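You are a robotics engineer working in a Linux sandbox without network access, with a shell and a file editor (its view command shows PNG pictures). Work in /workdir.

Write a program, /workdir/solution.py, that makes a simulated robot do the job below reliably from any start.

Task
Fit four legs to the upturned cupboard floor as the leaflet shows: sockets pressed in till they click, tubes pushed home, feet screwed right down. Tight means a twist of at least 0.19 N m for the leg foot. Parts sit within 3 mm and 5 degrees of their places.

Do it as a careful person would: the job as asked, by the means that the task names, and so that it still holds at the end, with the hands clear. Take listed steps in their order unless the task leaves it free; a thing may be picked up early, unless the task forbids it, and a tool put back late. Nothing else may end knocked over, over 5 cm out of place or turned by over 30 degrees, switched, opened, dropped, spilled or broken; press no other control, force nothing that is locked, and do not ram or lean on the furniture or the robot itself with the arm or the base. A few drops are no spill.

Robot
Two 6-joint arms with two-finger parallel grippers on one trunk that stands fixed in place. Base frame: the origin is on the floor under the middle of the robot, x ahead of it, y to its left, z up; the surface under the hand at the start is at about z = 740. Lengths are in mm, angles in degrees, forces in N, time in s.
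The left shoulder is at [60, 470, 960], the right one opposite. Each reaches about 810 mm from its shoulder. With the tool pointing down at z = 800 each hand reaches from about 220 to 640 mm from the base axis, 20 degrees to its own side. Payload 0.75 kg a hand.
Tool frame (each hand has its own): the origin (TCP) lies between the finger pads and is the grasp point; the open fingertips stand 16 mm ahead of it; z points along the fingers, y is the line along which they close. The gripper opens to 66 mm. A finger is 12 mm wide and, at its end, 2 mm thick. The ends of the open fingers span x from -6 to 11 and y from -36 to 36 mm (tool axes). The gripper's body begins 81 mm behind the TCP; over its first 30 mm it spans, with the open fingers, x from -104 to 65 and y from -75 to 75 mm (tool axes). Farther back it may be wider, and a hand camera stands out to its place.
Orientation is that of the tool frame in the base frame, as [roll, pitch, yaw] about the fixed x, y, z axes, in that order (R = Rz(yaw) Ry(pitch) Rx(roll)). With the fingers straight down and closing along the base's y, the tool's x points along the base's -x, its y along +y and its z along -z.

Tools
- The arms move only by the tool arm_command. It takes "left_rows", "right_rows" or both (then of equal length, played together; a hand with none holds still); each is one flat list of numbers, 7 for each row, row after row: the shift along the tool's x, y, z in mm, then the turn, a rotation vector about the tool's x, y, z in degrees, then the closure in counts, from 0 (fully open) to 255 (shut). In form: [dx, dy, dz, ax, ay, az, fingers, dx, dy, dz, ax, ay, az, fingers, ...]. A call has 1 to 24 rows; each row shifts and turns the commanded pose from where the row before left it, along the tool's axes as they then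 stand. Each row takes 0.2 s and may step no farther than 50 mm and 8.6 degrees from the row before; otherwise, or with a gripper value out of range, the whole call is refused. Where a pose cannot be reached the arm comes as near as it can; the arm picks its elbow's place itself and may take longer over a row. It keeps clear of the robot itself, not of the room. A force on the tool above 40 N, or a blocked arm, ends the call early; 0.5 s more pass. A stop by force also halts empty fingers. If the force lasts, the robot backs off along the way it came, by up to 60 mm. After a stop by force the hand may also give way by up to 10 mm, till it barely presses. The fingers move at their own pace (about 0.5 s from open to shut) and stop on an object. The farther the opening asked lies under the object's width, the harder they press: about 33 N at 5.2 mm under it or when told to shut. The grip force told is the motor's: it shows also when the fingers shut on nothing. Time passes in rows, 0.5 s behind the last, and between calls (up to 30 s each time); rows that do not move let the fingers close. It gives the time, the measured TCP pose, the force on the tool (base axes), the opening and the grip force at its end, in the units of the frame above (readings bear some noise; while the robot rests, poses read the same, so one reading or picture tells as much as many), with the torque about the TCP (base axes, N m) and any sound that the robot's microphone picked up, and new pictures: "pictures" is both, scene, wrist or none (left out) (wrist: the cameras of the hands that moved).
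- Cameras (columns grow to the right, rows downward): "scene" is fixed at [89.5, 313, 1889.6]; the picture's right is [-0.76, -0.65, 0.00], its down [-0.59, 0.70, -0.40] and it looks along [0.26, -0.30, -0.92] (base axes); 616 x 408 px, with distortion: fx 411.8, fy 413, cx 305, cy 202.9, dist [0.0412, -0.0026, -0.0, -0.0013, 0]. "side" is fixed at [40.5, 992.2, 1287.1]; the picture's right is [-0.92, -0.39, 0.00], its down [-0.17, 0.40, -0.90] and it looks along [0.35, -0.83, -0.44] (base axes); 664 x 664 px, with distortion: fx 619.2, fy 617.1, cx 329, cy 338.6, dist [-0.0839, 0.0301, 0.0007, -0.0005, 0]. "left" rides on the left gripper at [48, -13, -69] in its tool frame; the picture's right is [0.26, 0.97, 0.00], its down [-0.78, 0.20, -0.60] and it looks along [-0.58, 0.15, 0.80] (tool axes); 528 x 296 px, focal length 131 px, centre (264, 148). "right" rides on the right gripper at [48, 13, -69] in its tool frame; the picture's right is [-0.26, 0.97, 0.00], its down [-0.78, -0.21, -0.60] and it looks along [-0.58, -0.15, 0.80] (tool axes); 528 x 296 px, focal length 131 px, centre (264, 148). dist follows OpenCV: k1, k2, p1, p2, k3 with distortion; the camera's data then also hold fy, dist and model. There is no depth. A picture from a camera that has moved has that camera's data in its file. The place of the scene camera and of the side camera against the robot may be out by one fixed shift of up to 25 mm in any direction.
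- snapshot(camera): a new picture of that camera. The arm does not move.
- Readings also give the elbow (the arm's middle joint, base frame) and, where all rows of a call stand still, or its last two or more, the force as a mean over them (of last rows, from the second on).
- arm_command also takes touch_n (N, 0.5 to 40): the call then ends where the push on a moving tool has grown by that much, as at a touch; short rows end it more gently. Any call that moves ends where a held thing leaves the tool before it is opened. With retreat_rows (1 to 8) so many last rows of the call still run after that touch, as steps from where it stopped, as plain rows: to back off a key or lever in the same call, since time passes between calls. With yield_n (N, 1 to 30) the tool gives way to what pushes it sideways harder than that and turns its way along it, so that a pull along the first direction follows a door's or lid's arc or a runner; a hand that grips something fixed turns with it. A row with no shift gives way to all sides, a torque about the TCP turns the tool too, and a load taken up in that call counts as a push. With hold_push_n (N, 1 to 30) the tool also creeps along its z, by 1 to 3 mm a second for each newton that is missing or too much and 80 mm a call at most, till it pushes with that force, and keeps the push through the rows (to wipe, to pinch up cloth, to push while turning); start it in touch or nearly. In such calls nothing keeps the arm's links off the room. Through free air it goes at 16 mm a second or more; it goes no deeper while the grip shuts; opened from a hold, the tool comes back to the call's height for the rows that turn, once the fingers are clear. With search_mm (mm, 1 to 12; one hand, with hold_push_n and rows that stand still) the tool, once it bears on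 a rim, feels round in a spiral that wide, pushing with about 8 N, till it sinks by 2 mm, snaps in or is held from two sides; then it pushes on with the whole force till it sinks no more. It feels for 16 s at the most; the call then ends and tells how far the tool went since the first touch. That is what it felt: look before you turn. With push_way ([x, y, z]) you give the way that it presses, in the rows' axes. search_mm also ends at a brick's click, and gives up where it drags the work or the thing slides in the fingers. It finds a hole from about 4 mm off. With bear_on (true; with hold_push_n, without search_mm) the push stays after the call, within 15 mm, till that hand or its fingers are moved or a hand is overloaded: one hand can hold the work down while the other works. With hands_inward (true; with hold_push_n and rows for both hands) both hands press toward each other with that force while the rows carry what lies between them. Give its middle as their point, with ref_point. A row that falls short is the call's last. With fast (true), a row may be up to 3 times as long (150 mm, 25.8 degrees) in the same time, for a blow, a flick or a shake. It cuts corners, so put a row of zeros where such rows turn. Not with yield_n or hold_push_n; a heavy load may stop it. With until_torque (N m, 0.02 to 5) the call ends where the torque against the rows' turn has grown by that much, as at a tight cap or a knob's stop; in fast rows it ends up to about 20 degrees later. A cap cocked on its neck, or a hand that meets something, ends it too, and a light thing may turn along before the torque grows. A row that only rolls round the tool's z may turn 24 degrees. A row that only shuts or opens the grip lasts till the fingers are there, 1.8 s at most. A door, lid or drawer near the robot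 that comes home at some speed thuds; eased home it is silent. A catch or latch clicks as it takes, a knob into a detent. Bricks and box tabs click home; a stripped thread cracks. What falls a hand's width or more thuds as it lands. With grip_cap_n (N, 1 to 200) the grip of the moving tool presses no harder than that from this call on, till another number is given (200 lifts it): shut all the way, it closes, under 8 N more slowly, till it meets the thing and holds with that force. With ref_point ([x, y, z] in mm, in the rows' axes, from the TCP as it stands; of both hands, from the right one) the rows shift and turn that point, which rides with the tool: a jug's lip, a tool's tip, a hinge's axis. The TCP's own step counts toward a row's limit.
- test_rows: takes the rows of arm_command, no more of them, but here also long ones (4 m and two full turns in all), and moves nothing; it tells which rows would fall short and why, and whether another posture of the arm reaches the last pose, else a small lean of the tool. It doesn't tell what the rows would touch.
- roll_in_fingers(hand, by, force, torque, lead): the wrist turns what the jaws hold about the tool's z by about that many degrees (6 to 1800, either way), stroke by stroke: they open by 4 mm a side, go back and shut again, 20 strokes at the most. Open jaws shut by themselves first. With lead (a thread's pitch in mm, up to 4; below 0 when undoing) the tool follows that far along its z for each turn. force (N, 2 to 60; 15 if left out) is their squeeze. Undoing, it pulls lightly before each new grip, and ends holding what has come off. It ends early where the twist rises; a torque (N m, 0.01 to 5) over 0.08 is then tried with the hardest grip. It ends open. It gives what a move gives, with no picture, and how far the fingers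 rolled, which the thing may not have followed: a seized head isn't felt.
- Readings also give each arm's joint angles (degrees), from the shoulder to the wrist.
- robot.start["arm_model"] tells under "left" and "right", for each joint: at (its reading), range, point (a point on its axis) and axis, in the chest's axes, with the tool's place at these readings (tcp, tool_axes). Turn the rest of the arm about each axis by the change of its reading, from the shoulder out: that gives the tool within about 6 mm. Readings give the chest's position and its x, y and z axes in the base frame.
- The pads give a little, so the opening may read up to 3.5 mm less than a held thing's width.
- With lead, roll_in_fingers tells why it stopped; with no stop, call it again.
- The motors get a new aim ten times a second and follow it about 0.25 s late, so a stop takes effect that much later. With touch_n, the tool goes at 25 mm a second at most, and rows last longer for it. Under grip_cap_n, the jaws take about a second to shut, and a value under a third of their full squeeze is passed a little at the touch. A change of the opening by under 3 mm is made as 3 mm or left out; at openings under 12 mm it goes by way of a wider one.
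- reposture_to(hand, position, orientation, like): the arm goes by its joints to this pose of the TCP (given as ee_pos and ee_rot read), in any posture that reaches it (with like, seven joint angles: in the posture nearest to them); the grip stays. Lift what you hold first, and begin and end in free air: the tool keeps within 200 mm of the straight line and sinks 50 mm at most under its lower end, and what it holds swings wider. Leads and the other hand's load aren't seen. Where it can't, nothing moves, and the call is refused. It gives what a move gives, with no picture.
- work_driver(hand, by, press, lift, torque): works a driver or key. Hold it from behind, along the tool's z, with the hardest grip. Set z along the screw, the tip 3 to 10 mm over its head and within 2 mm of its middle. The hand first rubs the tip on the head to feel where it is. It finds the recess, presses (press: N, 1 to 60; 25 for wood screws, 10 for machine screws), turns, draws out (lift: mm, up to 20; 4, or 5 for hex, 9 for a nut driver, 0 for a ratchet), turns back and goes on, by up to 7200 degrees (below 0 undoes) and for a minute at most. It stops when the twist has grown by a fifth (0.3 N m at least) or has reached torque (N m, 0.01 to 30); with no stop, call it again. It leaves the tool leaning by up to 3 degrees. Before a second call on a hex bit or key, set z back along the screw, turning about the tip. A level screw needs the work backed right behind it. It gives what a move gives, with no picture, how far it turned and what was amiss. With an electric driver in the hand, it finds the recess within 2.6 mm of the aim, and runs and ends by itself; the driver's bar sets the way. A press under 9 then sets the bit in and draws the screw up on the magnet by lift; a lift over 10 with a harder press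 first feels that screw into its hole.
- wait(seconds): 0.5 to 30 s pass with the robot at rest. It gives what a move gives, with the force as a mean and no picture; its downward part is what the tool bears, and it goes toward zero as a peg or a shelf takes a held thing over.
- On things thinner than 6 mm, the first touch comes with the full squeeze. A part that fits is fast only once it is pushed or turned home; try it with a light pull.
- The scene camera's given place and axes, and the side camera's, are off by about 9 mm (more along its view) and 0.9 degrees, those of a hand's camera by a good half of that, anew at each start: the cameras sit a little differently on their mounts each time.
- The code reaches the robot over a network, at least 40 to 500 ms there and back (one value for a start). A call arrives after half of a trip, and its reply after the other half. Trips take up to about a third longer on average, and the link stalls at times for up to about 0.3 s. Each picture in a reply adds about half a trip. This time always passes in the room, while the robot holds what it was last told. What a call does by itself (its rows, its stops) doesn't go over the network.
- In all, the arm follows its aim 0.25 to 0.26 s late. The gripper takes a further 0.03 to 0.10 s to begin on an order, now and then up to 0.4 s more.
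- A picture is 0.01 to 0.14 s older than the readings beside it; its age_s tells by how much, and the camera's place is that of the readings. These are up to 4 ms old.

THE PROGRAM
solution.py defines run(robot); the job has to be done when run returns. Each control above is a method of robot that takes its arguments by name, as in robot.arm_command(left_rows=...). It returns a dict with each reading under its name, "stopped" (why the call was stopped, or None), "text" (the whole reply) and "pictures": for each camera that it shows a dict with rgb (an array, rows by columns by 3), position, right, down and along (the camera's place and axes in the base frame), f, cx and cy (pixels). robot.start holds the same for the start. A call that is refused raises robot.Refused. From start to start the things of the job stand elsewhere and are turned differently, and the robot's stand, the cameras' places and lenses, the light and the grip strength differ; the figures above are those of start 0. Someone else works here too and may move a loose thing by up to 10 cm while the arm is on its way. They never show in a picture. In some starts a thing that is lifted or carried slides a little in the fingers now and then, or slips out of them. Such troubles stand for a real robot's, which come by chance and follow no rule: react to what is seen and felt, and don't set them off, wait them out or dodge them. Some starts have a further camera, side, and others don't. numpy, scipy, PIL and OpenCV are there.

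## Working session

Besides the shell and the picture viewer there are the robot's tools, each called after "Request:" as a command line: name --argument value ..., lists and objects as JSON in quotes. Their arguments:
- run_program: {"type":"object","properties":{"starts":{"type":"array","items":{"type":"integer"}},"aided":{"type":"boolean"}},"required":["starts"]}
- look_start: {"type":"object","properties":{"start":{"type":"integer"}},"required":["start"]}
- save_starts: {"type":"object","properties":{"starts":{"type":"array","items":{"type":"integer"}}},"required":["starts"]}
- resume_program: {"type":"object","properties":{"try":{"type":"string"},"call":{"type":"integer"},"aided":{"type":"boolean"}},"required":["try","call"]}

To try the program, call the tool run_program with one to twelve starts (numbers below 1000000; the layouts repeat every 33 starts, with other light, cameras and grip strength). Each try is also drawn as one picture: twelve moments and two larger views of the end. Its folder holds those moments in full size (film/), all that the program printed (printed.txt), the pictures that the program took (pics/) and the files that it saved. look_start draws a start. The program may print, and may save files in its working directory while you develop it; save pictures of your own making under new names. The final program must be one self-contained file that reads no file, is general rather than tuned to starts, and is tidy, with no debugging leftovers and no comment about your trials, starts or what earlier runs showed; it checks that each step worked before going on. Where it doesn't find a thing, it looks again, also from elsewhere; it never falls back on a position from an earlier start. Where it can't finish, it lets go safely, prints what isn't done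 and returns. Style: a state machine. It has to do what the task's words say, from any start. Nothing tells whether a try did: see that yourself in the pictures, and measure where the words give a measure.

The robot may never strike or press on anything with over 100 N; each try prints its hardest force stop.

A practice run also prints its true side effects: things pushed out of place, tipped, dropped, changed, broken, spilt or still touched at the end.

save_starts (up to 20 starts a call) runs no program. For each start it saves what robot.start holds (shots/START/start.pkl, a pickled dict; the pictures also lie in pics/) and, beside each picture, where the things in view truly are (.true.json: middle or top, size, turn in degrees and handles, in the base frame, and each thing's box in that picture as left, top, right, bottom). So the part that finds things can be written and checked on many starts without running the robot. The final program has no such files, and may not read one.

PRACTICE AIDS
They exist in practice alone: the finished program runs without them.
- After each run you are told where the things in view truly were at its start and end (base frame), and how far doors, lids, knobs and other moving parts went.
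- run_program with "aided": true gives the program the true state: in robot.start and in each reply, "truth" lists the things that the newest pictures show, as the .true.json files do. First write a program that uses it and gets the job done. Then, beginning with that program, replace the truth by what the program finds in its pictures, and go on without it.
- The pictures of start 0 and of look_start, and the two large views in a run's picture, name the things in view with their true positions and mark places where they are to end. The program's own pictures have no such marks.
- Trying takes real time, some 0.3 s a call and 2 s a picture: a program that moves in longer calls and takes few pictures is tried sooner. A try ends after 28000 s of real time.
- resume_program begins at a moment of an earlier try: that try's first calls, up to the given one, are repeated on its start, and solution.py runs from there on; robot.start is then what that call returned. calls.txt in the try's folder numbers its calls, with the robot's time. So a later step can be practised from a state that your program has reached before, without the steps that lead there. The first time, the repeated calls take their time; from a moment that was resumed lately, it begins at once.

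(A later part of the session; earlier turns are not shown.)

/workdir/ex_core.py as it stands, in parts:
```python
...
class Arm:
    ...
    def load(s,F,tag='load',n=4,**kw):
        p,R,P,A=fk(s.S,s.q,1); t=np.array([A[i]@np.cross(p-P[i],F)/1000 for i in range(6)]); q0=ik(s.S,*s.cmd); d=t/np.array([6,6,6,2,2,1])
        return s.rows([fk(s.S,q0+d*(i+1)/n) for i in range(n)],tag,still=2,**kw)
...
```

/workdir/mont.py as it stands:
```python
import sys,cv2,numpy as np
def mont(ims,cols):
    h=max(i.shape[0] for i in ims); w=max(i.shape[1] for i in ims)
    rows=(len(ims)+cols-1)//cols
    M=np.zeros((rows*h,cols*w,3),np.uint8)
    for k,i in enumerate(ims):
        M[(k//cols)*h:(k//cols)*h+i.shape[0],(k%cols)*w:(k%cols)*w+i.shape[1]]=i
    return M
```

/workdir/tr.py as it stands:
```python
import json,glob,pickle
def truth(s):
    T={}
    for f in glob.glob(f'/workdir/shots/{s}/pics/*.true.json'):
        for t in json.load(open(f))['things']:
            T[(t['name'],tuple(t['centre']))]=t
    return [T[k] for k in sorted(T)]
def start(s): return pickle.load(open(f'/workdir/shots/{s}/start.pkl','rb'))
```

```bash
cd /workdir; cat src/c_view.py src/d_parts.py src/e_calibration.py
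```

```text
# ---------------------------------------------------------------------------------------------
# Pictures
# ---------------------------------------------------------------------------------------------

RED, YELLOW = 0, 1


def camera_pose(picture):
    """The camera's pose as the robot gives it."""
    left, _, right = np.linalg.svd(np.array([picture[k] for k in ("right", "down", "along")], float).T)
    return pose(left @ right, picture["position"])


class View:
    """A picture without distortion, with the pose of its camera and its colour cues."""

    def __init__(self, picture, camera):
        self.camera = camera
        self.focal = np.array([picture["f"], picture.get("fy", picture["f"])])
        self.centre = np.array([picture["cx"], picture["cy"]]) - 0.5
        rgb = np.asarray(picture["rgb"], np.float32)
        self.size = rgb.shape[:2]
        self.blocked = np.zeros(self.size, np.uint8)
        if picture.get("dist") is not None:
            matrix = np.array([[self.focal[0], 0, self.centre[0]], [0, self.focal[1], self.centre[1]], [0, 0, 1]])
            lens = np.array(picture["dist"], float)
            rgb = cv2.undistort(rgb, matrix, lens)
            self.blocked[cv2.undistort(np.ones(self.size, np.float32), matrix, lens) < 0.99] = 1
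        self.rgb = cv2.GaussianBlur(rgb, (0, 0), 0.6) + 4.0
        self.log = np.log(cv2.GaussianBlur(rgb, (0, 0), 1.0) + 8.0)
        level = np.percentile(self.rgb[..., 0], 85)
        self.channels = [self.rgb[..., 0] / level, 3.0 * np.log(self.rgb[..., 1] / self.rgb[..., 2])]

    @property
    def eye(self):
        return self.camera[:3, 3]

    def local(self, points):
        return (np.asarray(points, float) - self.eye) @ self.camera[:3, :3]

    def project(self, points):
        """Pixels of points; those behind the camera fall far outside the picture."""
        local = self.local(points)
        pixels = local[..., :2] / np.maximum(local[..., 2:], 1.0) * self.focal + self.centre
        return np.where(local[..., 2:] > 1.0, pixels, -1e4)

    def rays(self, pixels):
        flat = (pixels - self.centre) / self.focal
        return np.concatenate([flat, np.ones_like(flat[..., :1])], -1) @ self.camera[:3, :3].T

    def sample(self, image, pixels, outside=np.nan):
        return map_coordinates(image, [pixels[..., 1], pixels[..., 0]], order=1, cval=outside, output=float)

    def paint(self, mask, corners, value=1):
        """Fills the outline of a convex solid, as far as it lies in front of the camera."""
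        local = self.local(corners)
        front, back = local[local[:, 2] > 3.0], local[local[:, 2] <= 3.0]
        if not len(front):
            return mask
        if len(back):
            a, b = np.repeat(front, len(back), 0), np.tile(back, (len(front), 1))
            front = np.vstack([front, a + (b - a) * ((a[:, 2] - 3.0) / (a[:, 2] - b[:, 2]))[:, None]])
        pixels = front[:, :2] / front[:, 2:] * self.focal + self.centre
        cv2.fillConvexPoly(mask, cv2.convexHull(np.round(pixels * 8).astype(np.int32)), value, cv2.LINE_8, 3)
        return mask

    def mask(self, solids, grow=0):
        """Where the solids are in the picture, grown by some pixels."""
        mask = np.zeros(self.size, np.uint8)
        for corners in solids:
            self.paint(mask, corners)
        return cv2.dilate(mask, np.ones((2 * grow + 1,) * 2, np.uint8)) if grow else mask

    def block_hand(self, tool, opening, margin):
        solids = [finger_corners(opening, side, margin) for side in (-1, 1)] + [RAIL]
        self.blocked |= self.mask([transform(tool, corners) for corners in solids], grow=1)

    def from_above(self, image, grid):
        """An image laid over a grid of points; nan where the camera does not see them."""
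        pixels = self.project(grid)
        seen = self.sample(self.blocked, pixels, 1.0) == 0
        return np.where(seen, self.sample(image, pixels), np.nan)


def level_grid(frame, x_range, y_range, step):
    """Points of a frame's xy plane; x runs along the first axis."""
    x, y = np.meshgrid(np.arange(*x_range, step), np.arange(*y_range, step), indexing="ij")
    return transform(frame, np.stack([x, y, np.zeros_like(x)], -1))


def best_match(layers, grid, template, angles, allowed=None):
    """Where and how turned a template (a function of x and y that gives weights) fits best."""
    step = np.linalg.norm(grid[1, 0] - grid[0, 0])
    offsets = level_grid(pose(), (-300, 300 + step / 2), (-300, 300 + step / 2), step)
    layers = [np.nan_to_num(layer).astype(np.float32) for layer in layers]
    best = (-np.inf, None, None)
    for angle in angles:
        local = offsets @ rot_z(angle)
        score = sum(cv2.filter2D(layer, -1, weights.astype(np.float32), borderType=cv2.BORDER_CONSTANT)
                    for layer, weights in zip(layers, template(local[..., 0], local[..., 1])))
        if allowed is not None:
            score = np.where(allowed, score, -np.inf)
        index = np.unravel_index(np.argmax(score), score.shape)
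        if score[index] > best[0]:
            best = (score[index], grid[index], angle)
    return best[0] * step ** 2, best[1], best[2]


# ---------------------------------------------------------------------------------------------
# Fitting models to the edges in pictures
# ---------------------------------------------------------------------------------------------

@dataclass
class Edges:
    """Points of a model's outline; across each normal the picture's channel should rise."""
    points: np.ndarray
    normals: np.ndarray
    channel: np.ndarray

    @staticmethod
    def along(view, points, tangents, uphill, channel, busy):
        """Keeps those of the points that are in plain sight; uphill is a direction in the picture."""
        pixels = view.project(points)
        direction = view.project(points + 0.1 * tangents) - pixels
        normals = unit(np.stack([-direction[:, 1], direction[:, 0]], -1))
        normals *= np.sign(np.sum(normals * uphill, -1, keepdims=True))
        keep = (view.sample(busy, pixels, 1.0) == 0) & (np.abs(normals).sum(-1) > 0)
        return Edges(points[keep], normals[keep], np.full(keep.sum(), channel))

    @staticmethod
    def join(pieces):
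        return Edges(*(np.concatenate(column) for column in
                       zip(*((e.points, e.normals, e.channel) for e in pieces))))

    def only(self, keep):
        return Edges(self.points[keep], self.normals[keep], self.channel[keep])


@dataclass
class Fit:
    """A fitted pose, the share of the outline that the pictures confirm, and its information."""
    frame: np.ndarray
    found: int
    share: float
    information: np.ndarray


def find_steps(view, edges, reach):
    """For each outline point the pixel of the clearest rise within reach, and whether there is one."""
    pixels = view.project(edges.points)
    offsets = np.arange(-reach - 1.5, reach + 1.51, 0.5)
    lines = pixels[:, None] + edges.normals[:, None] * offsets[None, :, None]
    values = np.zeros(lines.shape[:2])
    for index, image in enumerate(view.channels):
        chosen = edges.channel == index
        values[chosen] = view.sample(image, lines[chosen])
    rise = np.nan_to_num(values[:, 4:] - values[:, :-4], nan=-1.0)
    offsets = offsets[2:-2]
    peak = np.argmax(rise * (1 - 0.4 * (offsets / (reach + 1)) ** 2), axis=1)
    inner = np.clip(peak, 1, len(offsets) - 2)
    rows = np.arange(len(peak))
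    before, top, after = (rise[rows, inner + k] for k in (-1, 0, 1))
    shift = offsets[inner] + np.clip(0.25 * (before - after) / np.minimum(before - 2 * top + after, -1e-6), -0.5, 0.5)
    return pixels + edges.normals * shift[:, None], (peak == inner) & (top > 0.06)


def align(views, outline, frame, pivot, spread, reaches, axes=np.eye(3)):
    """Moves a model until its outline lies on the pictures' edges.

    outline(view, frame) gives the model's Edges. The model may turn about the pivot and shift by
    about spread (degrees about, then mm along the axes).
    """
    scale = np.kron(np.eye(2), axes.T) / np.asarray(spread, float)[:, None]
    prior = scale.T @ scale
    twist = np.zeros(6)
    errors, expected, information = np.zeros(0), 0, np.zeros((6, 6))
    for reach in reaches:
        motion = about(pivot, from_rotvec(twist[:3]), twist[3:])
        slopes, errors, expected = [np.zeros((0, 6))], [np.zeros(0)], 0
        for view in views:
            edges = outline(view, motion @ frame)
            if not len(edges.points):
                continue
            expected += len(edges.points)
            steps, found = find_steps(view, edges, reach)
            edges, steps = edges.only(found), steps[found]
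            local = view.local(edges.points)
            across = edges.normals * view.focal / local[:, 2:]
            pull = np.c_[across, -np.sum(across * local[:, :2], 1) / local[:, 2]] @ view.camera[:3, :3].T
            slopes.append(np.c_[np.radians(np.cross(edges.points - pivot - twist[3:], pull)), pull])
            errors.append(np.sum((steps - view.project(edges.points)) * edges.normals, 1))
        slopes, errors = np.vstack(slopes), np.concatenate(errors)
        change = np.zeros(6)
        for width in np.array([0.6, 0.4, 0.25, 0.2, 0.2]) * max(reach, 2.5):
            weights = 1 / (1 + ((errors - slopes @ change) / width) ** 2)
            information = (slopes.T * weights) @ slopes
            change = np.linalg.solve(information + prior, (slopes.T * weights) @ errors - prior @ twist)
        twist = twist + change
        errors = errors - slopes @ change
    found = int(np.sum(np.abs(errors) < 1.0))
    return Fit(about(pivot, from_rotvec(twist[:3]), twist[3:]) @ frame, found, found / max(expected, 1), information)


# ---------------------------------------------------------------------------------------------
# The panel
# ---------------------------------------------------------------------------------------------

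LIP = box_corners((-130, -222, TABLE_Z - BOARD_Z), (130, -200, LIP_Z - BOARD_Z))
BOARD = box_corners((-130, -200, TABLE_Z - BOARD_Z), (130, 200, 0))


def panel_edges(view, panel, busy):
    """The edges of the board, the lip and the holes, as this camera sees them."""
    eye = transform(inverse(panel), view.eye)
    low, top = TABLE_Z - BOARD_Z, LIP_Z - BOARD_Z
    (x, y), lip = BOARD_HALF, -BOARD_HALF[1] - LIP_WIDTH
    lines = [((-x, -y + 12), (-x, y - 3), low if eye[0] < -x else 0, (1, 0), YELLOW),
             ((x, -y + 12), (x, y - 3), low if eye[0] > x else 0, (-1, 0), YELLOW),
             ((-x + 3, y), (x - 3, y), low if eye[1] > y else 0, (0, -1), YELLOW),
             ((-x + 8, -y), (x - 8, -y), 0 if eye[1] > -y else top, (0, 1), RED),
             ((-x + 8, lip), (x - 8, lip), low if eye[1] < lip else top, (0, -1), RED)]
    curves = []
    for start, end, z, uphill, channel in lines:
        points = np.linspace((*start, z), (*end, z), int(np.linalg.norm(np.subtract(end, start)) / 4))
        curves.append((points, unit(points[1] - points[0]), np.array([*uphill, 0.0]), channel))
    ring = np.array([heading(a) for a in range(0, 360, 30)])
    curves += [((*hole, 0) + HOLE_RADIUS * ring, np.cross(UP, ring), ring, RED) for hole in HOLES]
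    pieces = []
    for points, tangents, uphill, channel in curves:
        world = transform(panel, points)
        uphill = view.project(transform(panel, points + 0.1 * uphill)) - view.project(world)
        pieces.append(Edges.along(view, world, tangents @ panel[:3, :3].T, uphill, channel, busy))
    return Edges.join(pieces)


def panel_template(x, y):
    def within(margin):
        return (np.abs(x) < BOARD_HALF[0] + margin) & (np.abs(y) < BOARD_HALF[1] + margin)
    lip = (np.abs(x) < BOARD_HALF[0]) & (np.abs(y + BOARD_HALF[1] + LIP_WIDTH / 2) < LIP_WIDTH / 2)
    return [1.0 * within(0) + 1.0 * (within(0) & ~within(-30)) - 2.0 * (within(32) & ~within(0)), 2.0 * lip]


def search_panel(view, guess, reach, turn):
    """Finds the panel roughly, by its yellow board and its blue lip, near a guessed pose."""
    grid = level_grid(guess, (-reach - 170, reach + 170), (-reach - 250, reach + 250), 5.0)
    red, green, blue = (view.from_above(view.log[..., k], grid) for k in range(3))
    if np.isfinite(red).sum() < 500:
        return guess
    bright = red > np.nanpercentile(red, 80) - 0.45
    yellow = green - blue
    split = np.mean(np.percentile(yellow[bright], [20, 90]))
    board = np.where(bright & (red - green < 0.35), np.clip((yellow - split) / 0.05, -1, 1), 0.0)
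    lip = ~bright & (blue - red > np.median((blue - red)[bright]) + 0.35)
    allowed = np.linalg.norm(grid - guess[:3, 3], axis=-1) <= reach
    _, middle, angle = best_match([board, lip], grid, panel_template, np.arange(-turn, turn + 0.1, 3.0), allowed)
    return pose(guess[:3, :3] @ rot_z(angle), middle)


def align_panel(view, guess, doubt, tight=1.0):
    """Fits the panel in a hand camera's picture, trying start points up to doubt mm from the guess."""
    def outline(v, frame):
        return panel_edges(v, frame, v.blocked)

    pivot = np.array([*view.eye[:2], BOARD_Z])
    spread = np.array([4, 4, 4, 15, 15, 10])
    steps = np.arange(-doubt, doubt + 1, 20)
    fits = [align([view], outline, shifted(guess, (x, y, 0)), pivot, spread * tight, (8, 6, 4, 3))
            for x in steps for y in steps]
    best = max(fits, key=lambda fit: fit.found * fit.share)
    return align([view], outline, best.frame, pivot, spread, (3, 2, 2))


# ---------------------------------------------------------------------------------------------
# The parts
# ---------------------------------------------------------------------------------------------

CIRCLE = np.array([heading(a) for a in np.arange(0, 360, 7.5)])


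@dataclass(eq=False)
class Part:
    """A socket, tube or foot; its frame's z runs along its axis, upward when it is fitted."""
    kind: str
    frame: np.ndarray
    hole: int = None

    @property
    def centre(self):
        return self.frame[:3, 3]

    @property
    def axis(self):
        return self.frame[:3, 2]

    @property
    def tilt(self):
        return angle_between(self.axis, UP)

    def moved(self, motion):
        return Part(self.kind, motion @ self.frame, self.hole)

    def solids(self, margin=0.0):
        """For each of its cylinders, points around both ends."""
        return [transform(self.frame, np.vstack([CIRCLE[::2] * (radius + margin) + UP * z
                                                 for z in (low - margin, high + margin)]))
                for radius, low, high in SHAPES[self.kind]]

    def points(self):
        return np.vstack(self.solids())

    def distance(self, points):
        """How far points are from the part's surface; negative inside."""
        local = transform(inverse(self.frame), points)
        radius, low, high = SHAPES[self.kind].T
        sideways = np.hypot(local[..., 0], local[..., 1])[..., None] - radius
        lengthways = np.maximum(low - local[..., 2:], local[..., 2:] - high)
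        outside = np.hypot(np.maximum(sideways, 0), np.maximum(lengthways, 0))
        return np.min(outside + np.minimum(np.maximum(sideways, lengthways), 0), axis=-1)

    def covers(self, view, pixels):
        """Whether the rays of these pixels meet the part."""
        origin = transform(inverse(self.frame), view.eye)
        rays = view.rays(pixels) @ self.frame[:3, :3]
        radius, low, high = SHAPES[self.kind].T
        flat = np.sum(rays[:, :2] ** 2, 1, keepdims=True) + 1e-12
        nearest = -(rays[:, :2] @ origin[:2])[:, None] / flat
        square = nearest ** 2 - (origin[:2] @ origin[:2] - radius ** 2) / flat
        half = np.sqrt(np.maximum(square, 0))
        ends = (np.stack([low, high])[:, None] - origin[2]) / (rays[:, 2:] + 1e-12)
        return np.any(np.maximum(nearest - half, ends.min(0)) < np.minimum(nearest + half, ends.max(0)), axis=1)

    def edges(self, view, busy):
        """The part's outline against a lighter background."""
        eye = transform(inverse(self.frame), view.eye)
        away, towards = np.hypot(eye[0], eye[1]), np.degrees(np.arctan2(eye[1], eye[0]))
        points, tangents, middles = [], [], []
        for radius, low, high in SHAPES[self.kind]:
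            count = len(points)
            for z in (low, high):
                points.append(CIRCLE * radius + UP * z)
                tangents.append(np.cross(UP, CIRCLE))
            if away > radius:
                heights = np.arange(low + 1.5, high, 3.0)[:, None] * UP
                for side in (-1, 1):
                    points.append(radius * heading(towards + side * np.degrees(np.arccos(radius / away))) + heights)
                    tangents.append(np.tile(UP, (len(heights), 1)))
            middles += [np.tile(UP * (low + high) / 2, (len(p), 1)) for p in points[count:]]
        points, middles = (transform(self.frame, np.vstack(p)) for p in (points, middles))
        edges = Edges.along(view, points, np.vstack(tangents) @ self.frame[:3, :3].T,
                            view.project(points) - view.project(middles), RED, busy)
        pixels = view.project(edges.points)
        return edges.only(~self.covers(view, pixels + 0.4 * edges.normals)
                          & ~self.covers(view, pixels + 2.0 * edges.normals))


def standing(kind, x, y, z):
    return Part(kind, pose(None, (x, y, z)))


def outline_of(parts):
    return [solid for part in parts for solid in part.solids()]


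def align_part(views, part, others, spread, reaches, axes=np.eye(3)):
    """Fits a part's outline, leaving out the places where other dark things lie behind or before it."""
    busy = {id(view): view.blocked | view.mask(others, grow=3) for view in views}
    return align(views, lambda view, frame: Part(part.kind, frame).edges(view, busy[id(view)]),
                 part.frame, part.centre, spread, reaches, axes)


# ---------------------------------------------------------------------------------------------
# Calibration of an arm and its camera
# ---------------------------------------------------------------------------------------------

class Calibration:
    """Joint offsets, the shoulder's shift and the camera's seat, which the readings do not tell."""

    SPREAD = np.array([1, 1, 1, 3, 3, 3, 5, 5, 3, 0.6, 0.6, 0.6, 6, 6, 6], float)

    def __init__(self, shoulder, mount, values=None):
        self.given_shoulder, self.given_mount = shoulder, mount
        self.values = np.zeros(15) if values is None else values
        self.offsets = self.values[:6]
        self.shoulder = shoulder + self.values[6:9]
        self.mount = pose(from_rotvec(self.values[9:12]) @ mount[:3, :3], mount[:3, 3] + self.values[12:])

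    def tool(self, q):
        return forward(self.shoulder, q + self.offsets)

    def joints(self, tool):
        return backward(self.shoulder, tool) - self.offsets

    def camera(self, q):
        return self.tool(q) @ self.mount

    def varied(self, values):
        return Calibration(self.given_shoulder, self.given_mount, values)


def fit_calibration(calibration, sightings, panel, panel_spread):
    """The calibration and panel pose that explain sightings (joints, camera pose, Fit) of the panel."""
    play = np.diag([0.15, 0.15, 0.15, 0.6, 0.6, 0.6]) ** 2
    weights = [np.linalg.cholesky(np.linalg.inv(np.linalg.inv(fit.information + 1e-3 * np.eye(6)) + play)).T
               for _, _, fit in sightings]
    spread = np.r_[Calibration.SPREAD, panel_spread]

    def unpack(x):
        return calibration.varied(x[:15]), panel @ flat_pose(x[15], x[16], 0.0, x[17])

    def mismatches(x):
        model, frame = unpack(x)
        rows = []
        for (q, camera, fit), weight in zip(sightings, weights):
            motion = camera @ inverse(model.camera(q)) @ frame @ inverse(fit.frame)
            pivot = np.array([*camera[:2, 3], BOARD_Z])
            turn = np.degrees(cv2.Rodrigues(motion[:3, :3])[0].ravel())
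            rows.append(weight @ np.r_[turn, transform(motion, pivot) - pivot])
        return np.array(rows)

    x, trust = np.r_[calibration.values, 0, 0, 0], np.ones(len(sightings))
    for _ in range(5):
        x = least_squares(lambda v: np.r_[(mismatches(v) * trust[:, None]).ravel(), v / spread], x, max_nfev=3).x
        sizes = np.linalg.norm(mismatches(x), axis=1)
        trust = 1 / np.sqrt(1 + (sizes / 3) ** 4)
    return (*unpack(x), int(np.sum(sizes < 5)))


def calibrate(calibration, shots, panel, panel_spread):
    """Calibrates an arm from shots (joints, picture) of the panel; also tells how many agree."""
    agreeing = 0
    for rough in (True, False, False):
        sightings = []
        for q, picture in shots:
            view = View(picture, calibration.camera(q))
            view.block_hand(calibration.tool(q), FULL_OPENING, 5.0 if rough else 1.5)
            fit = align_panel(view, panel, 40) if rough else align_panel(view, panel, 0, tight=0.2)
            if fit.found > 50 and fit.share > 0.5:
                sightings.append((q, view.camera, fit))
        if len(sightings) < 4:
            return calibration, panel, 0
        calibration, panel, agreeing = fit_calibration(calibration, sightings, panel, panel_spread)
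    return calibration, panel, agreeing
```

```bash
cd /workdir; cat ex_core.py; cat ex2.py; cat t1.py; cat t5.py
```

```text
import numpy as np, pickle, time, os
from scipy.spatial.transform import Rotation as Ro
np.set_printoptions(precision=2,suppress=True,linewidth=200,sign=' ',floatmode='fixed')
def rot(rpy): return Ro.from_euler('xyz',rpy,degrees=True).as_matrix()
def rv(w): return Ro.from_rotvec(w,degrees=True).as_matrix()
def lg(R): return Ro.from_matrix(R).as_rotvec(degrees=True)
def Rz(a): c,s=np.cos(np.radians(a)),np.sin(np.radians(a)); return np.array([[c,-s,0],[s,c,0],[0,0,1.]])
def Ry(a): c,s=np.cos(np.radians(a)),np.sin(np.radians(a)); return np.array([[c,0,s],[0,1.,0],[-s,0,c]])
def down(az=0,lean=0): return Rz(az)@Ry(180-lean)
L1,L2,L3,OFF=305.85,300.0,199.72,11.27
def fk(S,q,full=False):
    A=Rz(q[0]); e=S+A@Ry(q[1]+OFF)[:,2]*L1; B=A@Ry(q[1]+q[2]); w=e+B[:,2]*L2; C=B@Rz(q[3]); R=C@Ry(q[4])@Rz(q[5]); p=w+R[:,2]*L3
    if full: return p,R,np.array([S,S,e,w,w,w]),np.array([[0,0,1],A[:,1],A[:,1],B[:,2],C[:,1],R[:,2]])
    return p,R
def ik(S,p,R):
    w=p-R[:,2]*L3-S; a=np.degrees(np.arctan2(w[1],w[0])); d=np.linalg.norm(w)
    b=np.degrees(np.arccos(np.clip((d*d-L1*L1-L2*L2)/(2*L1*L2),-1,1)))
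    u=np.degrees(np.arctan2(np.hypot(*w[:2]),w[2])-np.arctan2(L2*np.sin(np.radians(b)),L1+L2*np.cos(np.radians(b))))
    M=(Rz(a)@Ry(u+b)).T@R
    k=1 if M[0,2]>=0 else -1
    return np.array([a,u-OFF,b+OFF,*np.degrees([np.arctan2(k*M[1,2],k*M[0,2]),k*np.arccos(M[2,2]),np.arctan2(k*M[2,1],-k*M[2,0])])])
def torques(S,q,F,M):
    p,R,P,A=fk(S,q,1); t=np.array([A[i]@(np.cross(P[3]-P[i],F)/1000+M) for i in range(6)]); return t
LOG=[]
class Arm:
    def __init__(s,robot,h):
        s.robot=robot; s.h=h; s.S=np.array([60,470 if h=='left' else -470,960.]); s.read(robot.start); s.cmd=(s.p,s.R); s.g=0; s.dir=np.zeros(6)
        s.dq=np.array([-.5,-.13,.63,1.77,-1.02,.23]) if h=='left' else np.array([-.59,0,.19,1.48,1.66,-2.92]); s.sh=np.array([0,-.8,0]) if h=='left' else np.array([6.4,-1,0])
    def read(s,r):
        s.r=r; h=s.h; s.p=np.array(r[h+'_ee_pos']); s.R=rot(r[h+'_ee_rot']); s.q=ik(s.S,s.p,s.R); s.F=np.array(r.get(h+'_mean force',r[h+'_wrist_force'])); s.M=np.array(r[h+'_moment'])
    def true(s): return fk(s.S+s.sh,s.q+s.dq)
    def tik(s,p,R): return ik(s.S+s.sh,np.array(p,float),R)-s.dq
    def note(s,r,tag):
        s.read(r); LOG.append((s.h,tag,s.cmd[0].copy(),s.cmd[1].copy(),r)); p,R=s.true()
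        print(len(LOG),s.h[0],tag,'t%.0f'%r['time'],'P %.1f %.1f %.1f z %.1f %.1f F %.1f %.1f %.1f M %.2f %.2f %.2f'%(*p,*np.degrees(R[:2,2]),*s.F,*s.M),'q6 %.1f e6 %.1f'%(s.q[5],ik(s.S,*s.cmd)[5]-s.q[5]),'gap',r[s.h+'_finger_gap'],(r['stopped'] or '')[:400],
              [l for l in r['text'].split('\n') if not l.startswith(('left_','right_','chest','time','left joints','right joints','truth','stop'))] or '')
        if r['stopped']: s.anchor()
        T=r.get('truth',[]); T=T if isinstance(T,list) else T['things']
        if r.get('pictures'): print('     ',' | '.join('%s %d,%d,%d y%d t%d %d-%d'%(t['name'].split()[-1][:4],*t['centre'],t['yaw'],t['tilt'],*t['foot_top_z']) for t in T if np.linalg.norm((np.array(t['centre'])-p)[:2])<50 or 'panel' in t['name']))
        return r
    def rows(s,poses,tag='',still=1,**kw):
        rows=[]
        for p,R in poses:
            s.dir=np.clip(s.dir+(ik(s.S,p,R)-ik(s.S,*s.cmd))/DB,-1,1); p0,R0=s.cmd; rows.append([*(R0.T@(p-p0)),*lg(R0.T@R),s.g]); s.cmd=(p,R)
        rows+=[[0]*6+[s.g]]*still
        while len(rows)>24:
            s.robot.arm_command(**{s.h+'_rows':[float(x) for x in np.ravel(rows[:24])]}); rows=rows[24:]; LOG.append(None)
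        return s.note(s.robot.arm_command(**{s.h+'_rows':[float(x) for x in np.ravel(rows)]},**kw),tag)
    def goq(s,q,tag='',step=35,**kw):
        q0=ik(s.S,*s.cmd); n=1
        while True:
            P=[fk(s.S,q0+(q-q0)*i/n) for i in range(n+1)]
            if all(np.linalg.norm(a[0]-b[0])<step and np.linalg.norm(lg(a[1].T@b[1]))<8.4 for a,b in zip(P,P[1:])): break
            n+=1
        return s.rows(P[1:],tag,**kw)
    def go(s,p,R,tag='',**kw): return s.goq(s.tik(p,R),tag,**kw)
    def line(s,d,tag='',step=20,**kw):
        p,R=s.cmd; d=np.array(d,float); n=int(np.ceil(np.linalg.norm(d)/step)) or 1
        return s.rows([(p+d*(i+1)/n,R) for i in range(n)],tag,**kw)
    def grip(s,g,tag='grip',**kw):
        s.g=g; return s.rows([],tag,still=2,**kw)
    def repost(s,p,R):
        s.cmd=fk(s.S,s.tik(p,R))
        return s.note(s.robot.reposture_to(hand=s.h,position=[float(x) for x in s.cmd[0]],orientation=[float(x) for x in Ro.from_matrix(s.cmd[1]).as_euler('xyz',degrees=True)]),'repost')
    def exact(s,p,R,n=2,**kw):
        qt=s.tik(p,R); up=s.tik(np.array(p)+[0,0,15],R)-qt+np.array([1.,0,0,1,0,1]); qc=qt.copy()
        for i in range(n+1):
            s.goq(qc+up,'up',still=0) if i==0 else None
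            s.rows([fk(s.S,qc+up*k) for k in (.5,1,1,.6,.3,.1,0)],'exact',**(kw if i==n else {})); qc=qc+qt-s.q
    def anchor(s): s.cmd=(s.p,s.R); s.dir=np.zeros(6)
    def fine(s,p,R,n=4,tag='fine',**kw):
        qt=s.tik(p,R)
        for i in range(n):
            e=qt-s.q; pt,Rt=s.true()
            if np.linalg.norm(pt-p)<.6 and np.linalg.norm(lg(Rt.T@R))<.5: break
            act=abs(e)>np.array([.04,.05,.06,.15,.1,.3]); sg=np.sign(e)
            s.goq(ik(s.S,*s.cmd)+act*(e+(sg-s.dir)*DB),tag,step=12,still=1)
        if kw: s.rows([],tag,**kw)
    def appr(s,p,R,n=4,tol=.7,**kw):
        p=np.array(p,float); qt=s.tik(p,R); up=s.tik(p+[0,0,10],R)-qt; up=np.where(up<0,-1,1)*np.maximum(abs(up),np.array([.6,1.8,1.4,.6,.9,.8]))
        qc=ik(s.S,*s.cmd)+qt-s.q
        s.goq(qc+up,'pre',still=0)
        for i in range(n):
            s.rows([fk(s.S,qc+up*k) for k in ((.6,1,1) if i else ())+(.7,.45,.25,.1,0)],'appr')
            pt,Rt=s.true()
            if np.linalg.norm((pt-p)[:2])<tol and abs(pt[2]-p[2])<2 and np.linalg.norm(lg(Rt.T@R))<.6: break
            qc=qc+qt-s.q
        if kw: s.rows([],'look',**kw)
    def sink(s,d,tag='sink',step=2,**kw):
        p,R=s.true(); q0=ik(s.S,*s.cmd); n=int(np.ceil(abs(d)/step)); qa=s.tik(p,R)
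        return s.rows([fk(s.S,q0+s.tik(p-[0,0,d*(i+1)/n],R)-qa) for i in range(n)],tag,**kw)
    def roll(s,d,step=20,**kw):
        q=ik(s.S,*s.cmd); n=int(np.ceil(abs(d)/step))
        return s.rows([fk(s.S,q+[0,0,0,0,0,d*(i+1)/n]) for i in range(n)],'roll%d'%d,still=1,**kw)
    def press(s,f,tag='press',n=4,**kw):
        p,R,P,A=fk(s.S,s.q,1); t=np.array([A[i]@np.cross(p-P[i],[0,0,-f])/1000 for i in range(6)]); q0=ik(s.S,*s.cmd); d=t/np.array([6,6,6,2,2,1])
        return s.rows([fk(s.S,q0+d*(i+1)/n) for i in range(n)],tag,still=2,**kw)
    def load(s,F,tag='load',n=4,**kw):
        p,R,P,A=fk(s.S,s.q,1); t=np.array([A[i]@np.cross(p-P[i],F)/1000 for i in range(6)]); q0=ik(s.S,*s.cmd); d=t/np.array([6,6,6,2,2,1])
        return s.rows([fk(s.S,q0+d*(i+1)/n) for i in range(n)],tag,still=2,**kw)
DB=np.array([.15,.4,.35,.12,.2,.25])
def save(robot): pickle.dump((robot.start,LOG),open('log.pkl','wb'))
def things(r,name):
    T=r['truth']; T=T if isinstance(T,list) else T['things']
    return [t for t in T if name in t['name']]
def near(r,name,p): return min(things(r,name),key=lambda t:np.linalg.norm((np.array(t['centre'])-p)[:2]))

def look(a,P,R,tag):
    a.go(P,R,tag,step=48,still=1,pictures='wrist')
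def run(robot):
    import builtins
    pr=builtins.print; builtins.print=lambda *a,**k:None
    L=Arm(robot,'left'); Rr=Arm(robot,'right')
    for a in (L,Rr): a.dq[:]=0; a.sh=np.zeros(3)
    cx,cy=things(robot.start,'panel')[0]['centre'][:2]
    def park(a):
        s=1 if a.h=='left' else -1; a.go([70,215*s,1060],down(-88*s),'park',step=48)
    park(L); park(Rr)
    LOG.append(('scene','scene',0,0,robot.snapshot(camera='scene')))
    for a in (L,Rr):
        s=1 if a.h=='left' else -1
        def pose(x,y,z,spin,lean=0,side=0):
            d=np.array([x,y,0.])-a.S; az=np.degrees(np.arctan2(d[1],d[0])); r=np.hypot(*d[:2]); rm=545+200*np.sin(np.radians(lean))*np.cos(np.radians(side))-max(0,z-930)*.5
            p=a.S+d*min(1,rm/r); p[2]=z
            return p,down(az+side*s,lean)@Rz((spin+side)*s)
        m=cy+s*90
        for v in [(cx-20,m,990,0),(cx-60,m,930,-90),(cx-60,m-s*60,930,-160),(cx-60,m,930,90),(cx-60,m,930,160),(cx-80,m+s*70,930,40,25,70),(cx-80,m+s*50,930,-40,25,-70),(cx,m,930,0,25),(cx-130,cy+s*200,940,0,-20),(cx-80,cy+s*130,900,-30)]:
            look(a,*pose(*v),'cal')
        for v in [(cx-70,cy+s*380,960,0),(cx+70,cy+s*330,950,-60),(cx+120,cy+s*400,940,0),(cx+160,cy+s*330,920,70,10)]:
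            look(a,*pose(*v),'sur')
        for v in [(cx-80,cy+s*330,930,0),(cx+60,cy+s*130,930,-40)]:
            p,R=pose(*v); a.go(p,R,'j'); q=a.tik(p,R)
            for d in ([0,0,-20],[0,0,0],[0,0,0],[0,0,-3],[0,0,-3],[0,0,3],[0,0,3],[0,0,3],[0,0,3],[0,0,14],[0,0,0],[0,0,0],[3,0,0],[3,0,0],[-3,0,0],[-3,0,0],[-3,0,0],[0,3,0],[0,3,0],[0,-3,0],[0,-3,0],[0,-3,0],[0,0,-10],[0,0,0]):
                a.line(d,'j',step=5)
        park(a)
    builtins.print=pr
    save(robot)
from lib import *
import pickle,time
from mont import mont
np.set_printoptions(precision=2,suppress=True,linewidth=200)
def toolpose(r,h): return pose(Rotation.from_euler('xyz',r[h+'_ee_rot'],degrees=True).as_matrix(),r[h+'_ee_pos'])
def draw(view,E,sc=1.5):
    im=np.clip(view.rgb[...,::-1],0,255).astype(np.uint8); im=(255*(im/255.)**.75).astype(np.uint8); im[view.blocked>0,0]=120
    im=cv2.resize(im,None,fx=sc,fy=sc,interpolation=cv2.INTER_CUBIC)
    if E is not None and len(E.points):
        st,ok=find_steps(view,E,2); u=view.project(E.points); ok&=np.linalg.norm(st-u,axis=1)<1
        for p,o in zip(u,ok): im[int(np.clip((p[1]+.5)*sc,0,im.shape[0]-1)),int(np.clip((p[0]+.5)*sc,0,im.shape[1]-1))]=(0,255,0) if o else (0,0,255)
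    return im
if __name__=='__main__':
  ims=[]; OUT={}
  for st in (3,4,8,9,12,15):
    s,L=pickle.load(open('runs/024_start%d/log.pkl'%st,'rb')); T=s['truth']; T=T if isinstance(T,list) else T['things']
    c=[t for t in T if 'panel' in t['name']][0]['centre']; P=flat_pose(c[0],c[1]+11,758,0)
    l=[l for l in L if l and l[1]=='scene'][0]; p=l[4]['pictures']['scene']; v=View(p,camera_pose(p)); t0=time.time()
    G=search_panel(v,flat_pose(450,0,758,0),300,30); t1=time.time()
    f=align([v],lambda v,F:panel_edges(v,F,v.blocked),G,G[:3,3],[1,1,5,20,20,15],(4,3,2,2))
    print(st,'scene',G[:3,3]-P[:3,3],yaw_of(G),f.frame[:3,3]-P[:3,3],to_rotvec(f.frame[:3,:3]),f.found,'%.2f'%f.share,'%.2f %.2f'%(t1-t0,time.time()-t1))
    for h in ('left','right'):
        o=[]
        for i,l in enumerate([l for l in L if l and l[1]=='cal' and l[0]==h]):
            p=l[4]['pictures'][h]; v=View(p,camera_pose(p)); v.block_hand(toolpose(l[4],h),66,5)
            G=search_panel(v,P,50,9); piv=v.eye*[1,1,0]+[0,0,758]
            f=align([v],lambda v,F:panel_edges(v,F,v.blocked),G,piv,[4,4,4,15,15,10],(10,8,6,4,3,2,2))
            o.append('%d/%.2f'%(f.found,f.share)); OUT[st,h,i]=(f,piv,l[4],P)
            if f.share<.7 or (i==0 and st==3): ims.append(draw(v,panel_edges(v,f.frame,v.blocked),1)); cv2.putText(ims[-1],'%d %s %d'%(st,h,i),(5,20),0,.7,(0,255,0),2)
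        print('  ',h,o)
  cv2.imwrite('v/a.png',mont(ims[:15],3)); pickle.dump(OUT,open('calfits.pkl','wb'))
from t1 import *
CAL={}
def things(r):
    T=r['truth']; return T if isinstance(T,list) else T['things']
if __name__=='__main__':
  for st in (3,4,8,9,12,15):
    s,L=pickle.load(open('runs/024_start%d/log.pkl'%st,'rb'))
    c=[t for t in things(s) if 'panel' in t['name']][0]['centre']; P=flat_pose(c[0],c[1]+11,758,0)
    for h in ('left','right'):
        S=np.array([60,470 if h=='left' else -470,960.]); t0=time.time()
        C=Calibration(S,inverse(toolpose(s,h))@camera_pose(s['pictures'][h]))
        shots=[(backward(S,toolpose(l[4],h)),l[4]['pictures'][h]) for l in L if l and l[1]=='cal' and l[0]==h]
        C,P2,n=calibrate(C,shots,P,(.1,.1,.01)); CAL[st,h]=C.values; o=[]; e=[]
        for q,p in shots:
            v=View(p,C.camera(q)); v.block_hand(C.tool(q),66,1.5); E=panel_edges(v,P2,v.blocked); stp,ok=find_steps(v,E,4); r=((stp-v.project(E.points))*E.normals).sum(1)[ok]; o.append(np.median(abs(r)))
            piv=C.tool(q)[:3,3]*[1,1,0]+[0,0,758]; f=align([v],lambda v,F:panel_edges(v,F,v.blocked),P2,piv,[.3,.3,.5,5,5,1.5],(4,3,2)); m=f.frame@inverse(P2); e.append(np.r_[to_rotvec(m[:3,:3]),transform(m,piv)-piv])
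        print(st,h[0],n,'%.1fs'%(time.time()-t0),C.values.round(1),'px %.2f'%np.mean(o),np.sqrt(np.mean(np.square(e),0)))
  pickle.dump(CAL,open('cal24.pkl','wb'))
```

View /workdir/start0/pics/000_scene.png

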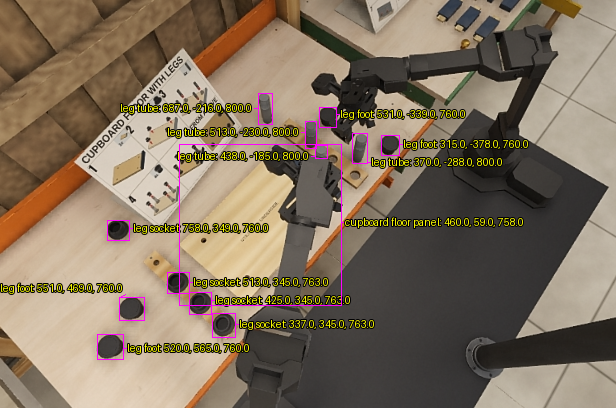

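```bash
cd /workdir; cat mont.py; cat lay.py; cat show.py; python3 -c "
import pickle,json
s,L=pickle.load(open('runs/024_start3/log.pkl','rb'))
T=s['truth']; T=T if isinstance(T,list) else T['things']
for t in T[:5]: print(t)
print([t['name'] for t in T])
print(L[3][4]['text'])
print(L[3][4].keys())
"; ls v; ls runs | head -50
```

```text
import sys,cv2,numpy as np
def mont(ims,cols):
    h=max(i.shape[0] for i in ims); w=max(i.shape[1] for i in ims)
    rows=(len(ims)+cols-1)//cols
    M=np.zeros((rows*h,cols*w,3),np.uint8)
    for k,i in enumerate(ims):
        M[(k//cols)*h:(k//cols)*h+i.shape[0],(k%cols)*w:(k%cols)*w+i.shape[1]]=i
    return M
from tr import *
import numpy as np
for s in range(33):
    T=truth(s); P=[t for t in T if 'panel' in t['name']][0]; cx,cy=P['centre'][:2]
    d=[min(np.hypot(cx+sx*85-60,cy+11+sy*145-k*470) for k in(-1,1)) for sy in(1,-1) for sx in(-1,1)]
    def rel(n): return ' '.join('%d,%d%s'%(t['centre'][0]-cx,t['centre'][1]-cy,'t%d'%t['tilt'] if t['tilt']>1 else '') for t in T if n in t['name'])
    print(s,int(cx),int(cy),np.round(d).astype(int),'| S',rel('socket'),'| T',rel('tube'),'| F',rel('foot'))
import pickle,cv2,sys,numpy as np
from mont import *
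# show.py run gamma scale cols [crop x0 x1 y0 y1] -- ids
run=sys.argv[1]; gam=float(sys.argv[2]); sc=float(sys.argv[3]); cols=int(sys.argv[4]); x0,x1,y0,y1=map(int,sys.argv[5:9]); ids=list(map(int,sys.argv[9:]))
s,L=pickle.load(open(run+'/log.pkl','rb')); ims=[]
for i,l in enumerate(L):
    if l and l[0] in l[4].get('pictures',{}) and (not ids or i+1 in ids):
        im=l[4]['pictures'][l[0]]['rgb'][y0:y1,x0:x1,::-1]; im=(255*(im/255.)**gam).astype(np.uint8)
        im=cv2.resize(im,None,fx=sc,fy=sc,interpolation=cv2.INTER_CUBIC); cv2.putText(im,str(i+1),(5,25),0,0.9,(0,255,0),2); ims.append(im)
cv2.imwrite('v/a.png',mont(ims,cols))
{'name': 'leg tube', 'centre': [331.0, -185.0, 800.0], 'size': [34.0, 34.0, 120.0], 'yaw': -81.0, 'tilt': 0, 'foot_top_z': [740.0, 860.0]}
{'name': 'leg tube', 'centre': [431.0, -317.0, 800.0], 'size': [34.0, 34.0, 120.0], 'yaw': 166.0, 'tilt': 0, 'foot_top_z': [740.0, 860.0]}
{'name': 'leg tube', 'centre': [506.0, -335.0, 800.0], 'size': [34.0, 34.0, 120.0], 'yaw': 10.0, 'tilt': 0, 'foot_top_z': [740.0, 860.0]}
{'name': 'leg tube', 'centre': [731.0, -230.0, 800.0], 'size': [34.0, 34.0, 120.0], 'yaw': -23.0, 'tilt': 0, 'foot_top_z': [740.0, 860.0]}
{'name': 'leg socket', 'centre': [296.0, 395.0, 761.0], 'size': [58.0, 58.0, 41.0], 'yaw': -14.0, 'tilt': 29, 'foot_top_z': [723.0, 799.0]}
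['leg tube', 'leg tube', 'leg tube', 'leg tube', 'leg socket', 'leg foot', 'leg socket', 'leg foot', 'leg socket', 'leg foot', 'leg socket', 'leg foot', 'cupboard floor panel']
time: 9.2
left_ee_pos: [437.0, 152.1, 991.5]
left_ee_rot: [-179.6, -0.2, 139.8]
left_wrist_force: [-6.9, 6.2, -1.4]
left_moment: [0.1, -0.01, -0.04]
left_finger_gap: 66.0
left_gripper_force: 0.1
left_joint angles: [40.0, 28.2, 0.0, 62.8, 0.4, 89.3, -0.2]
left_elbow: [209.0, 344.9, 1196.0]
right_ee_pos: [73.1, -214.8, 1055.8]
right_ee_rot: [-179.0, -0.2, -92.5]
right_wrist_force: [0.5, 5.6, 1.7]
right_moment: [0.05, -0.01, -0.06]
right_finger_gap: 66.0
right_gripper_force: 0.0
right_joint angles: [87.8, -19.4, 0.0, 110.8, -1.0, 88.9, 0.3]
right_elbow: [58.2, -513.0, 1263.0]
left joints allow a turn about the tool's z of: [170.0, -170.0]
chest position: [0.1, 0.0, 959.9]
chest axes: [[1.0, 0.0, 0.0], [0.0, 1.0, 0.0], [0.0, 0.0, 1.0]]
dict_keys(['stopped', 'text', 'time', 'left_ee_pos', 'left_ee_rot', 'left_wrist_force', 'left_moment', 'left_finger_gap', 'left_gripper_force', 'left_joint angles', 'left_elbow', 'right_ee_pos', 'right_ee_rot', 'right_wrist_force', 'right_moment', 'right_finger_gap', 'right_gripper_force', 'right_joint angles', 'right_elbow', "left joints allow a turn about the tool's z of", 'chest position', 'chest axes', 'truth', 'pictures'])
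a.png
b.png
sc0.png
sc1.png
sc2.png
003_start0
004_start0
005_start0
006_start0
007_start0
008_start0
009_start0
010_start0
011_start0
012_start0
013_start0
014_start0
015_start0
016_start0
017_start0
018_start0
019_start0
020_start0
021_start0
022_start0
023_start0
024_start12
024_start15
024_start3
024_start4
024_start8
024_start9
```

```bash
cd /workdir; python3 lay.py; cat tr.py; python3 - <<'E'
import pickle,cv2,numpy as np
from mont import mont
ims=[]
for st in (3,4,8,9,12,15):
    s,L=pickle.load(open('runs/024_start%d/log.pkl'%st,'rb'))
    p=[l for l in L if l and l[1]=='scene'][0][4]['pictures']['scene']; ims.append(np.ascontiguousarray(p['rgb'][...,::-1]))
cv2.imwrite('v/a.png',mont(ims,3))
E
```

```text
0 460 59 [405 548 505 625] | S -123,286 -35,286 53,286 298,290 | T -90,-347 -22,-244 53,-289 227,-275 | F -145,-437 60,506 71,-398 91,410
1 460 59 [405 548 505 625] | S -123,286 -35,286 53,286 256,298 | T -177,-370 -35,-289 74,-338 261,-323 | F -108,408 -44,-395 -14,475 180,-391
2 460 59 [405 548 505 625] | S -92,374 -35,286 53,286 141,286 | T -169,-266 -35,-289 79,-420 247,-318 | F -133,-461 -13,-504 106,430 273,321
3 460 59 [405 548 505 625] | S -164,336t29 -35,286 53,286 194,327t29 | T -129,-244 -29,-376 46,-394 271,-289 | F -130,-478 -61,422 178,421 185,-216
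4 460 59 [405 548 505 625] | S -35,286 -23,420 44,235t30 212,412 | T -169,-304 -35,-289 53,-289 168,-213 | F -128,492 -28,520 -26,-399 88,-439
5 510 59 [445 593 538 665] | S -123,286 -35,286 53,286 201,325t29 | T -173,-314 -35,-289 130,-362 195,-377 | F -114,391 -104,-446 15,459 117,-445
6 460 59 [405 548 505 625] | S -123,286 -35,286 105,408 203,301t30 | T -123,-289 -35,-289 53,-289 137,-374 | F -136,-389 -87,395 -39,-407 -39,474
7 460 59 [405 548 505 625] | S -173,293t30 -35,286 53,286 153,381 | T -82,-358 -35,-289 127,-336 195,-357 | F -98,438 -47,-459 55,-481 69,390
8 460 -41 [475 601 432 568] | S -131,335t29 -35,286 53,286 262,334 | T -173,-152 -112,-236 60,-348 167,-389 | F -116,453 -99,-398 176,180 233,-279
9 510 9 [476 616 502 637] | S -122,347 1,336t30 97,340 211,300 | T -167,-252 -35,-289 64,-335 248,-361 | F -119,459 -112,-463 39,470 108,-436
10 460 159 [351 509 545 658] | S -123,286 -35,286 53,286 244,292 | T -170,-292 -95,-243 12,-243 186,-281 | F -141,-437 -95,433 81,-434 91,451
11 460 9 [438 573 467 595] | S -123,286 -35,286 68,370 197,291t30 | T -173,-315 -9,-337 29,-243 206,-322 | F -93,472 21,-456 107,461 116,-414
12 460 9 [438 573 467 595] | S -178,285t34 -8,342 111,332t6 205,284 | T -123,-289 -35,-289 53,-289 187,-192 | F -107,382 -94,-446 -30,490 9,-406
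13 460 59 [405 548 505 625] | S -143,399 -35,286 53,286 80,408 | T -177,-287 -35,-289 53,-289 178,-167 | F -17,-464 -5,512 93,-376 305,249
14 460 59 [405 548 505 625] | S -150,332t30 -35,286 53,286 177,340 | T -123,-289 -35,-289 105,-366 232,-265 | F -141,441 -131,-435 -36,-436 103,494
15 410 159 [307 462 518 622] | S -83,397 -35,286 97,336t29 188,206 | T -123,-289 -35,-289 53,-289 147,-244 | F -73,514 19,415 131,-479 237,-304
16 460 9 [438 573 467 595] | S -173,270t29 -35,286 53,286 172,351 | T -107,-335 -35,-289 -8,-371 50,-388 | F -66,514 -49,384 -32,-484 245,-309
17 460 59 [405 548 505 625] | S -123,286 -35,286 91,436 110,340t30 | T -47,-392 -35,-289 84,-334 249,-289 | F -135,507 2,429 80,-407 85,-515
18 410 9 [404 531 435 555] | S -123,286 -35,286 50,426 184,333t30 | T -123,-289 -35,-289 53,-289 212,-243 | F -107,442 -74,-373 139,411 223,-339
19 460 109 [376 527 545 658] | S -123,286 -35,286 53,286 203,148 | T -123,-289 -13,-389 124,-387 256,-307 | F -123,-374 -86,-497 -64,379 -51,501
20 410 59 [368 504 476 588] | S -123,286 18,394 53,286 193,292t30 | T -123,-289 -35,-289 53,-289 150,-242 | F -101,438 -44,-501 142,-376 148,390
21 460 59 [405 548 505 625] | S -121,349 -35,286 53,286 141,286 | T -169,-214 -60,-243 107,-360 194,-302 | F -91,-395 -73,518 98,-440 164,410
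22 460 59 [405 548 505 625] | S -123,286 -43,331t30 53,286 163,350 | T -175,-100 -35,-289 61,-242 168,-187 | F -139,387 -72,-393 16,-423 55,379
23 460 59 [405 548 505 625] | S -123,286 -35,286 53,286 199,296t29 | T -168,-69 -88,-343 65,-392 133,-427 | F -57,474 46,-500 112,432 275,-293
24 460 -41 [475 601 432 568] | S -123,286 -35,286 53,286 279,250 | T -173,-214 -11,-244 53,-289 165,-413 | F -73,-484 -7,425 35,-421 87,397
25 410 9 [404 531 435 555] | S -123,286 -35,286 54,386 231,323 | T -123,-289 -35,-289 53,-289 181,-113 | F -92,408 -34,-416 19,475 128,-394
26 510 159 [397 557 576 696] | S -151,330t29 -39,333t6 53,286 211,279 | T -164,-186 -35,-289 8,-338 149,-443 | F -102,-374 -64,451 -13,-471 124,386
27 460 59 [405 548 505 625] | S -123,286 -35,286 53,286 292,255 | T -166,-223 9,-449 95,-387 214,-361 | F -39,-375 69,449 189,-174 197,418
28 410 9 [404 531 435 555] | S -123,286 -35,286 53,286 209,306 | T -103,-418 -13,-368 53,-289 163,-138 | F -77,388 59,450 97,-386 201,-381
29 460 -41 [475 601 432 568] | S -129,332t30 -35,286 53,382 228,354 | T -169,-170 -35,-289 53,-289 198,-251 | F -53,-493 -53,438 131,334 244,-340
30 510 59 [445 593 538 665] | S -121,347 -35,286 89,335t6 189,329t30 | T -168,-129 -35,-289 14,-343 205,-327 | F -135,454 -67,-403 6,475 119,-420
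31 460 9 [438 573 467 595] | S -123,286 -35,286 53,286 262,315 | T -166,-186 -35,-289 53,-289 100,-375 | F -135,-394 -43,428 10,-383 64,457
32 460 59 [405 548 505 625] | S -134,330t29 -42,336t30 51,336t29 207,318 | T -175,-215 -35,-289 109,-335 177,-175 | F -130,-404 -102,516 54,-474 57,489
import json,glob,pickle
def truth(s):
    T={}
    for f in glob.glob(f'/workdir/shots/{s}/pics/*.true.json'):
        for t in json.load(open(f))['things']:
            T[(t['name'],tuple(t['centre']))]=t
    return [T[k] for k in sorted(T)]
def start(s): return pickle.load(open(f'/workdir/shots/{s}/start.pkl','rb'))
```

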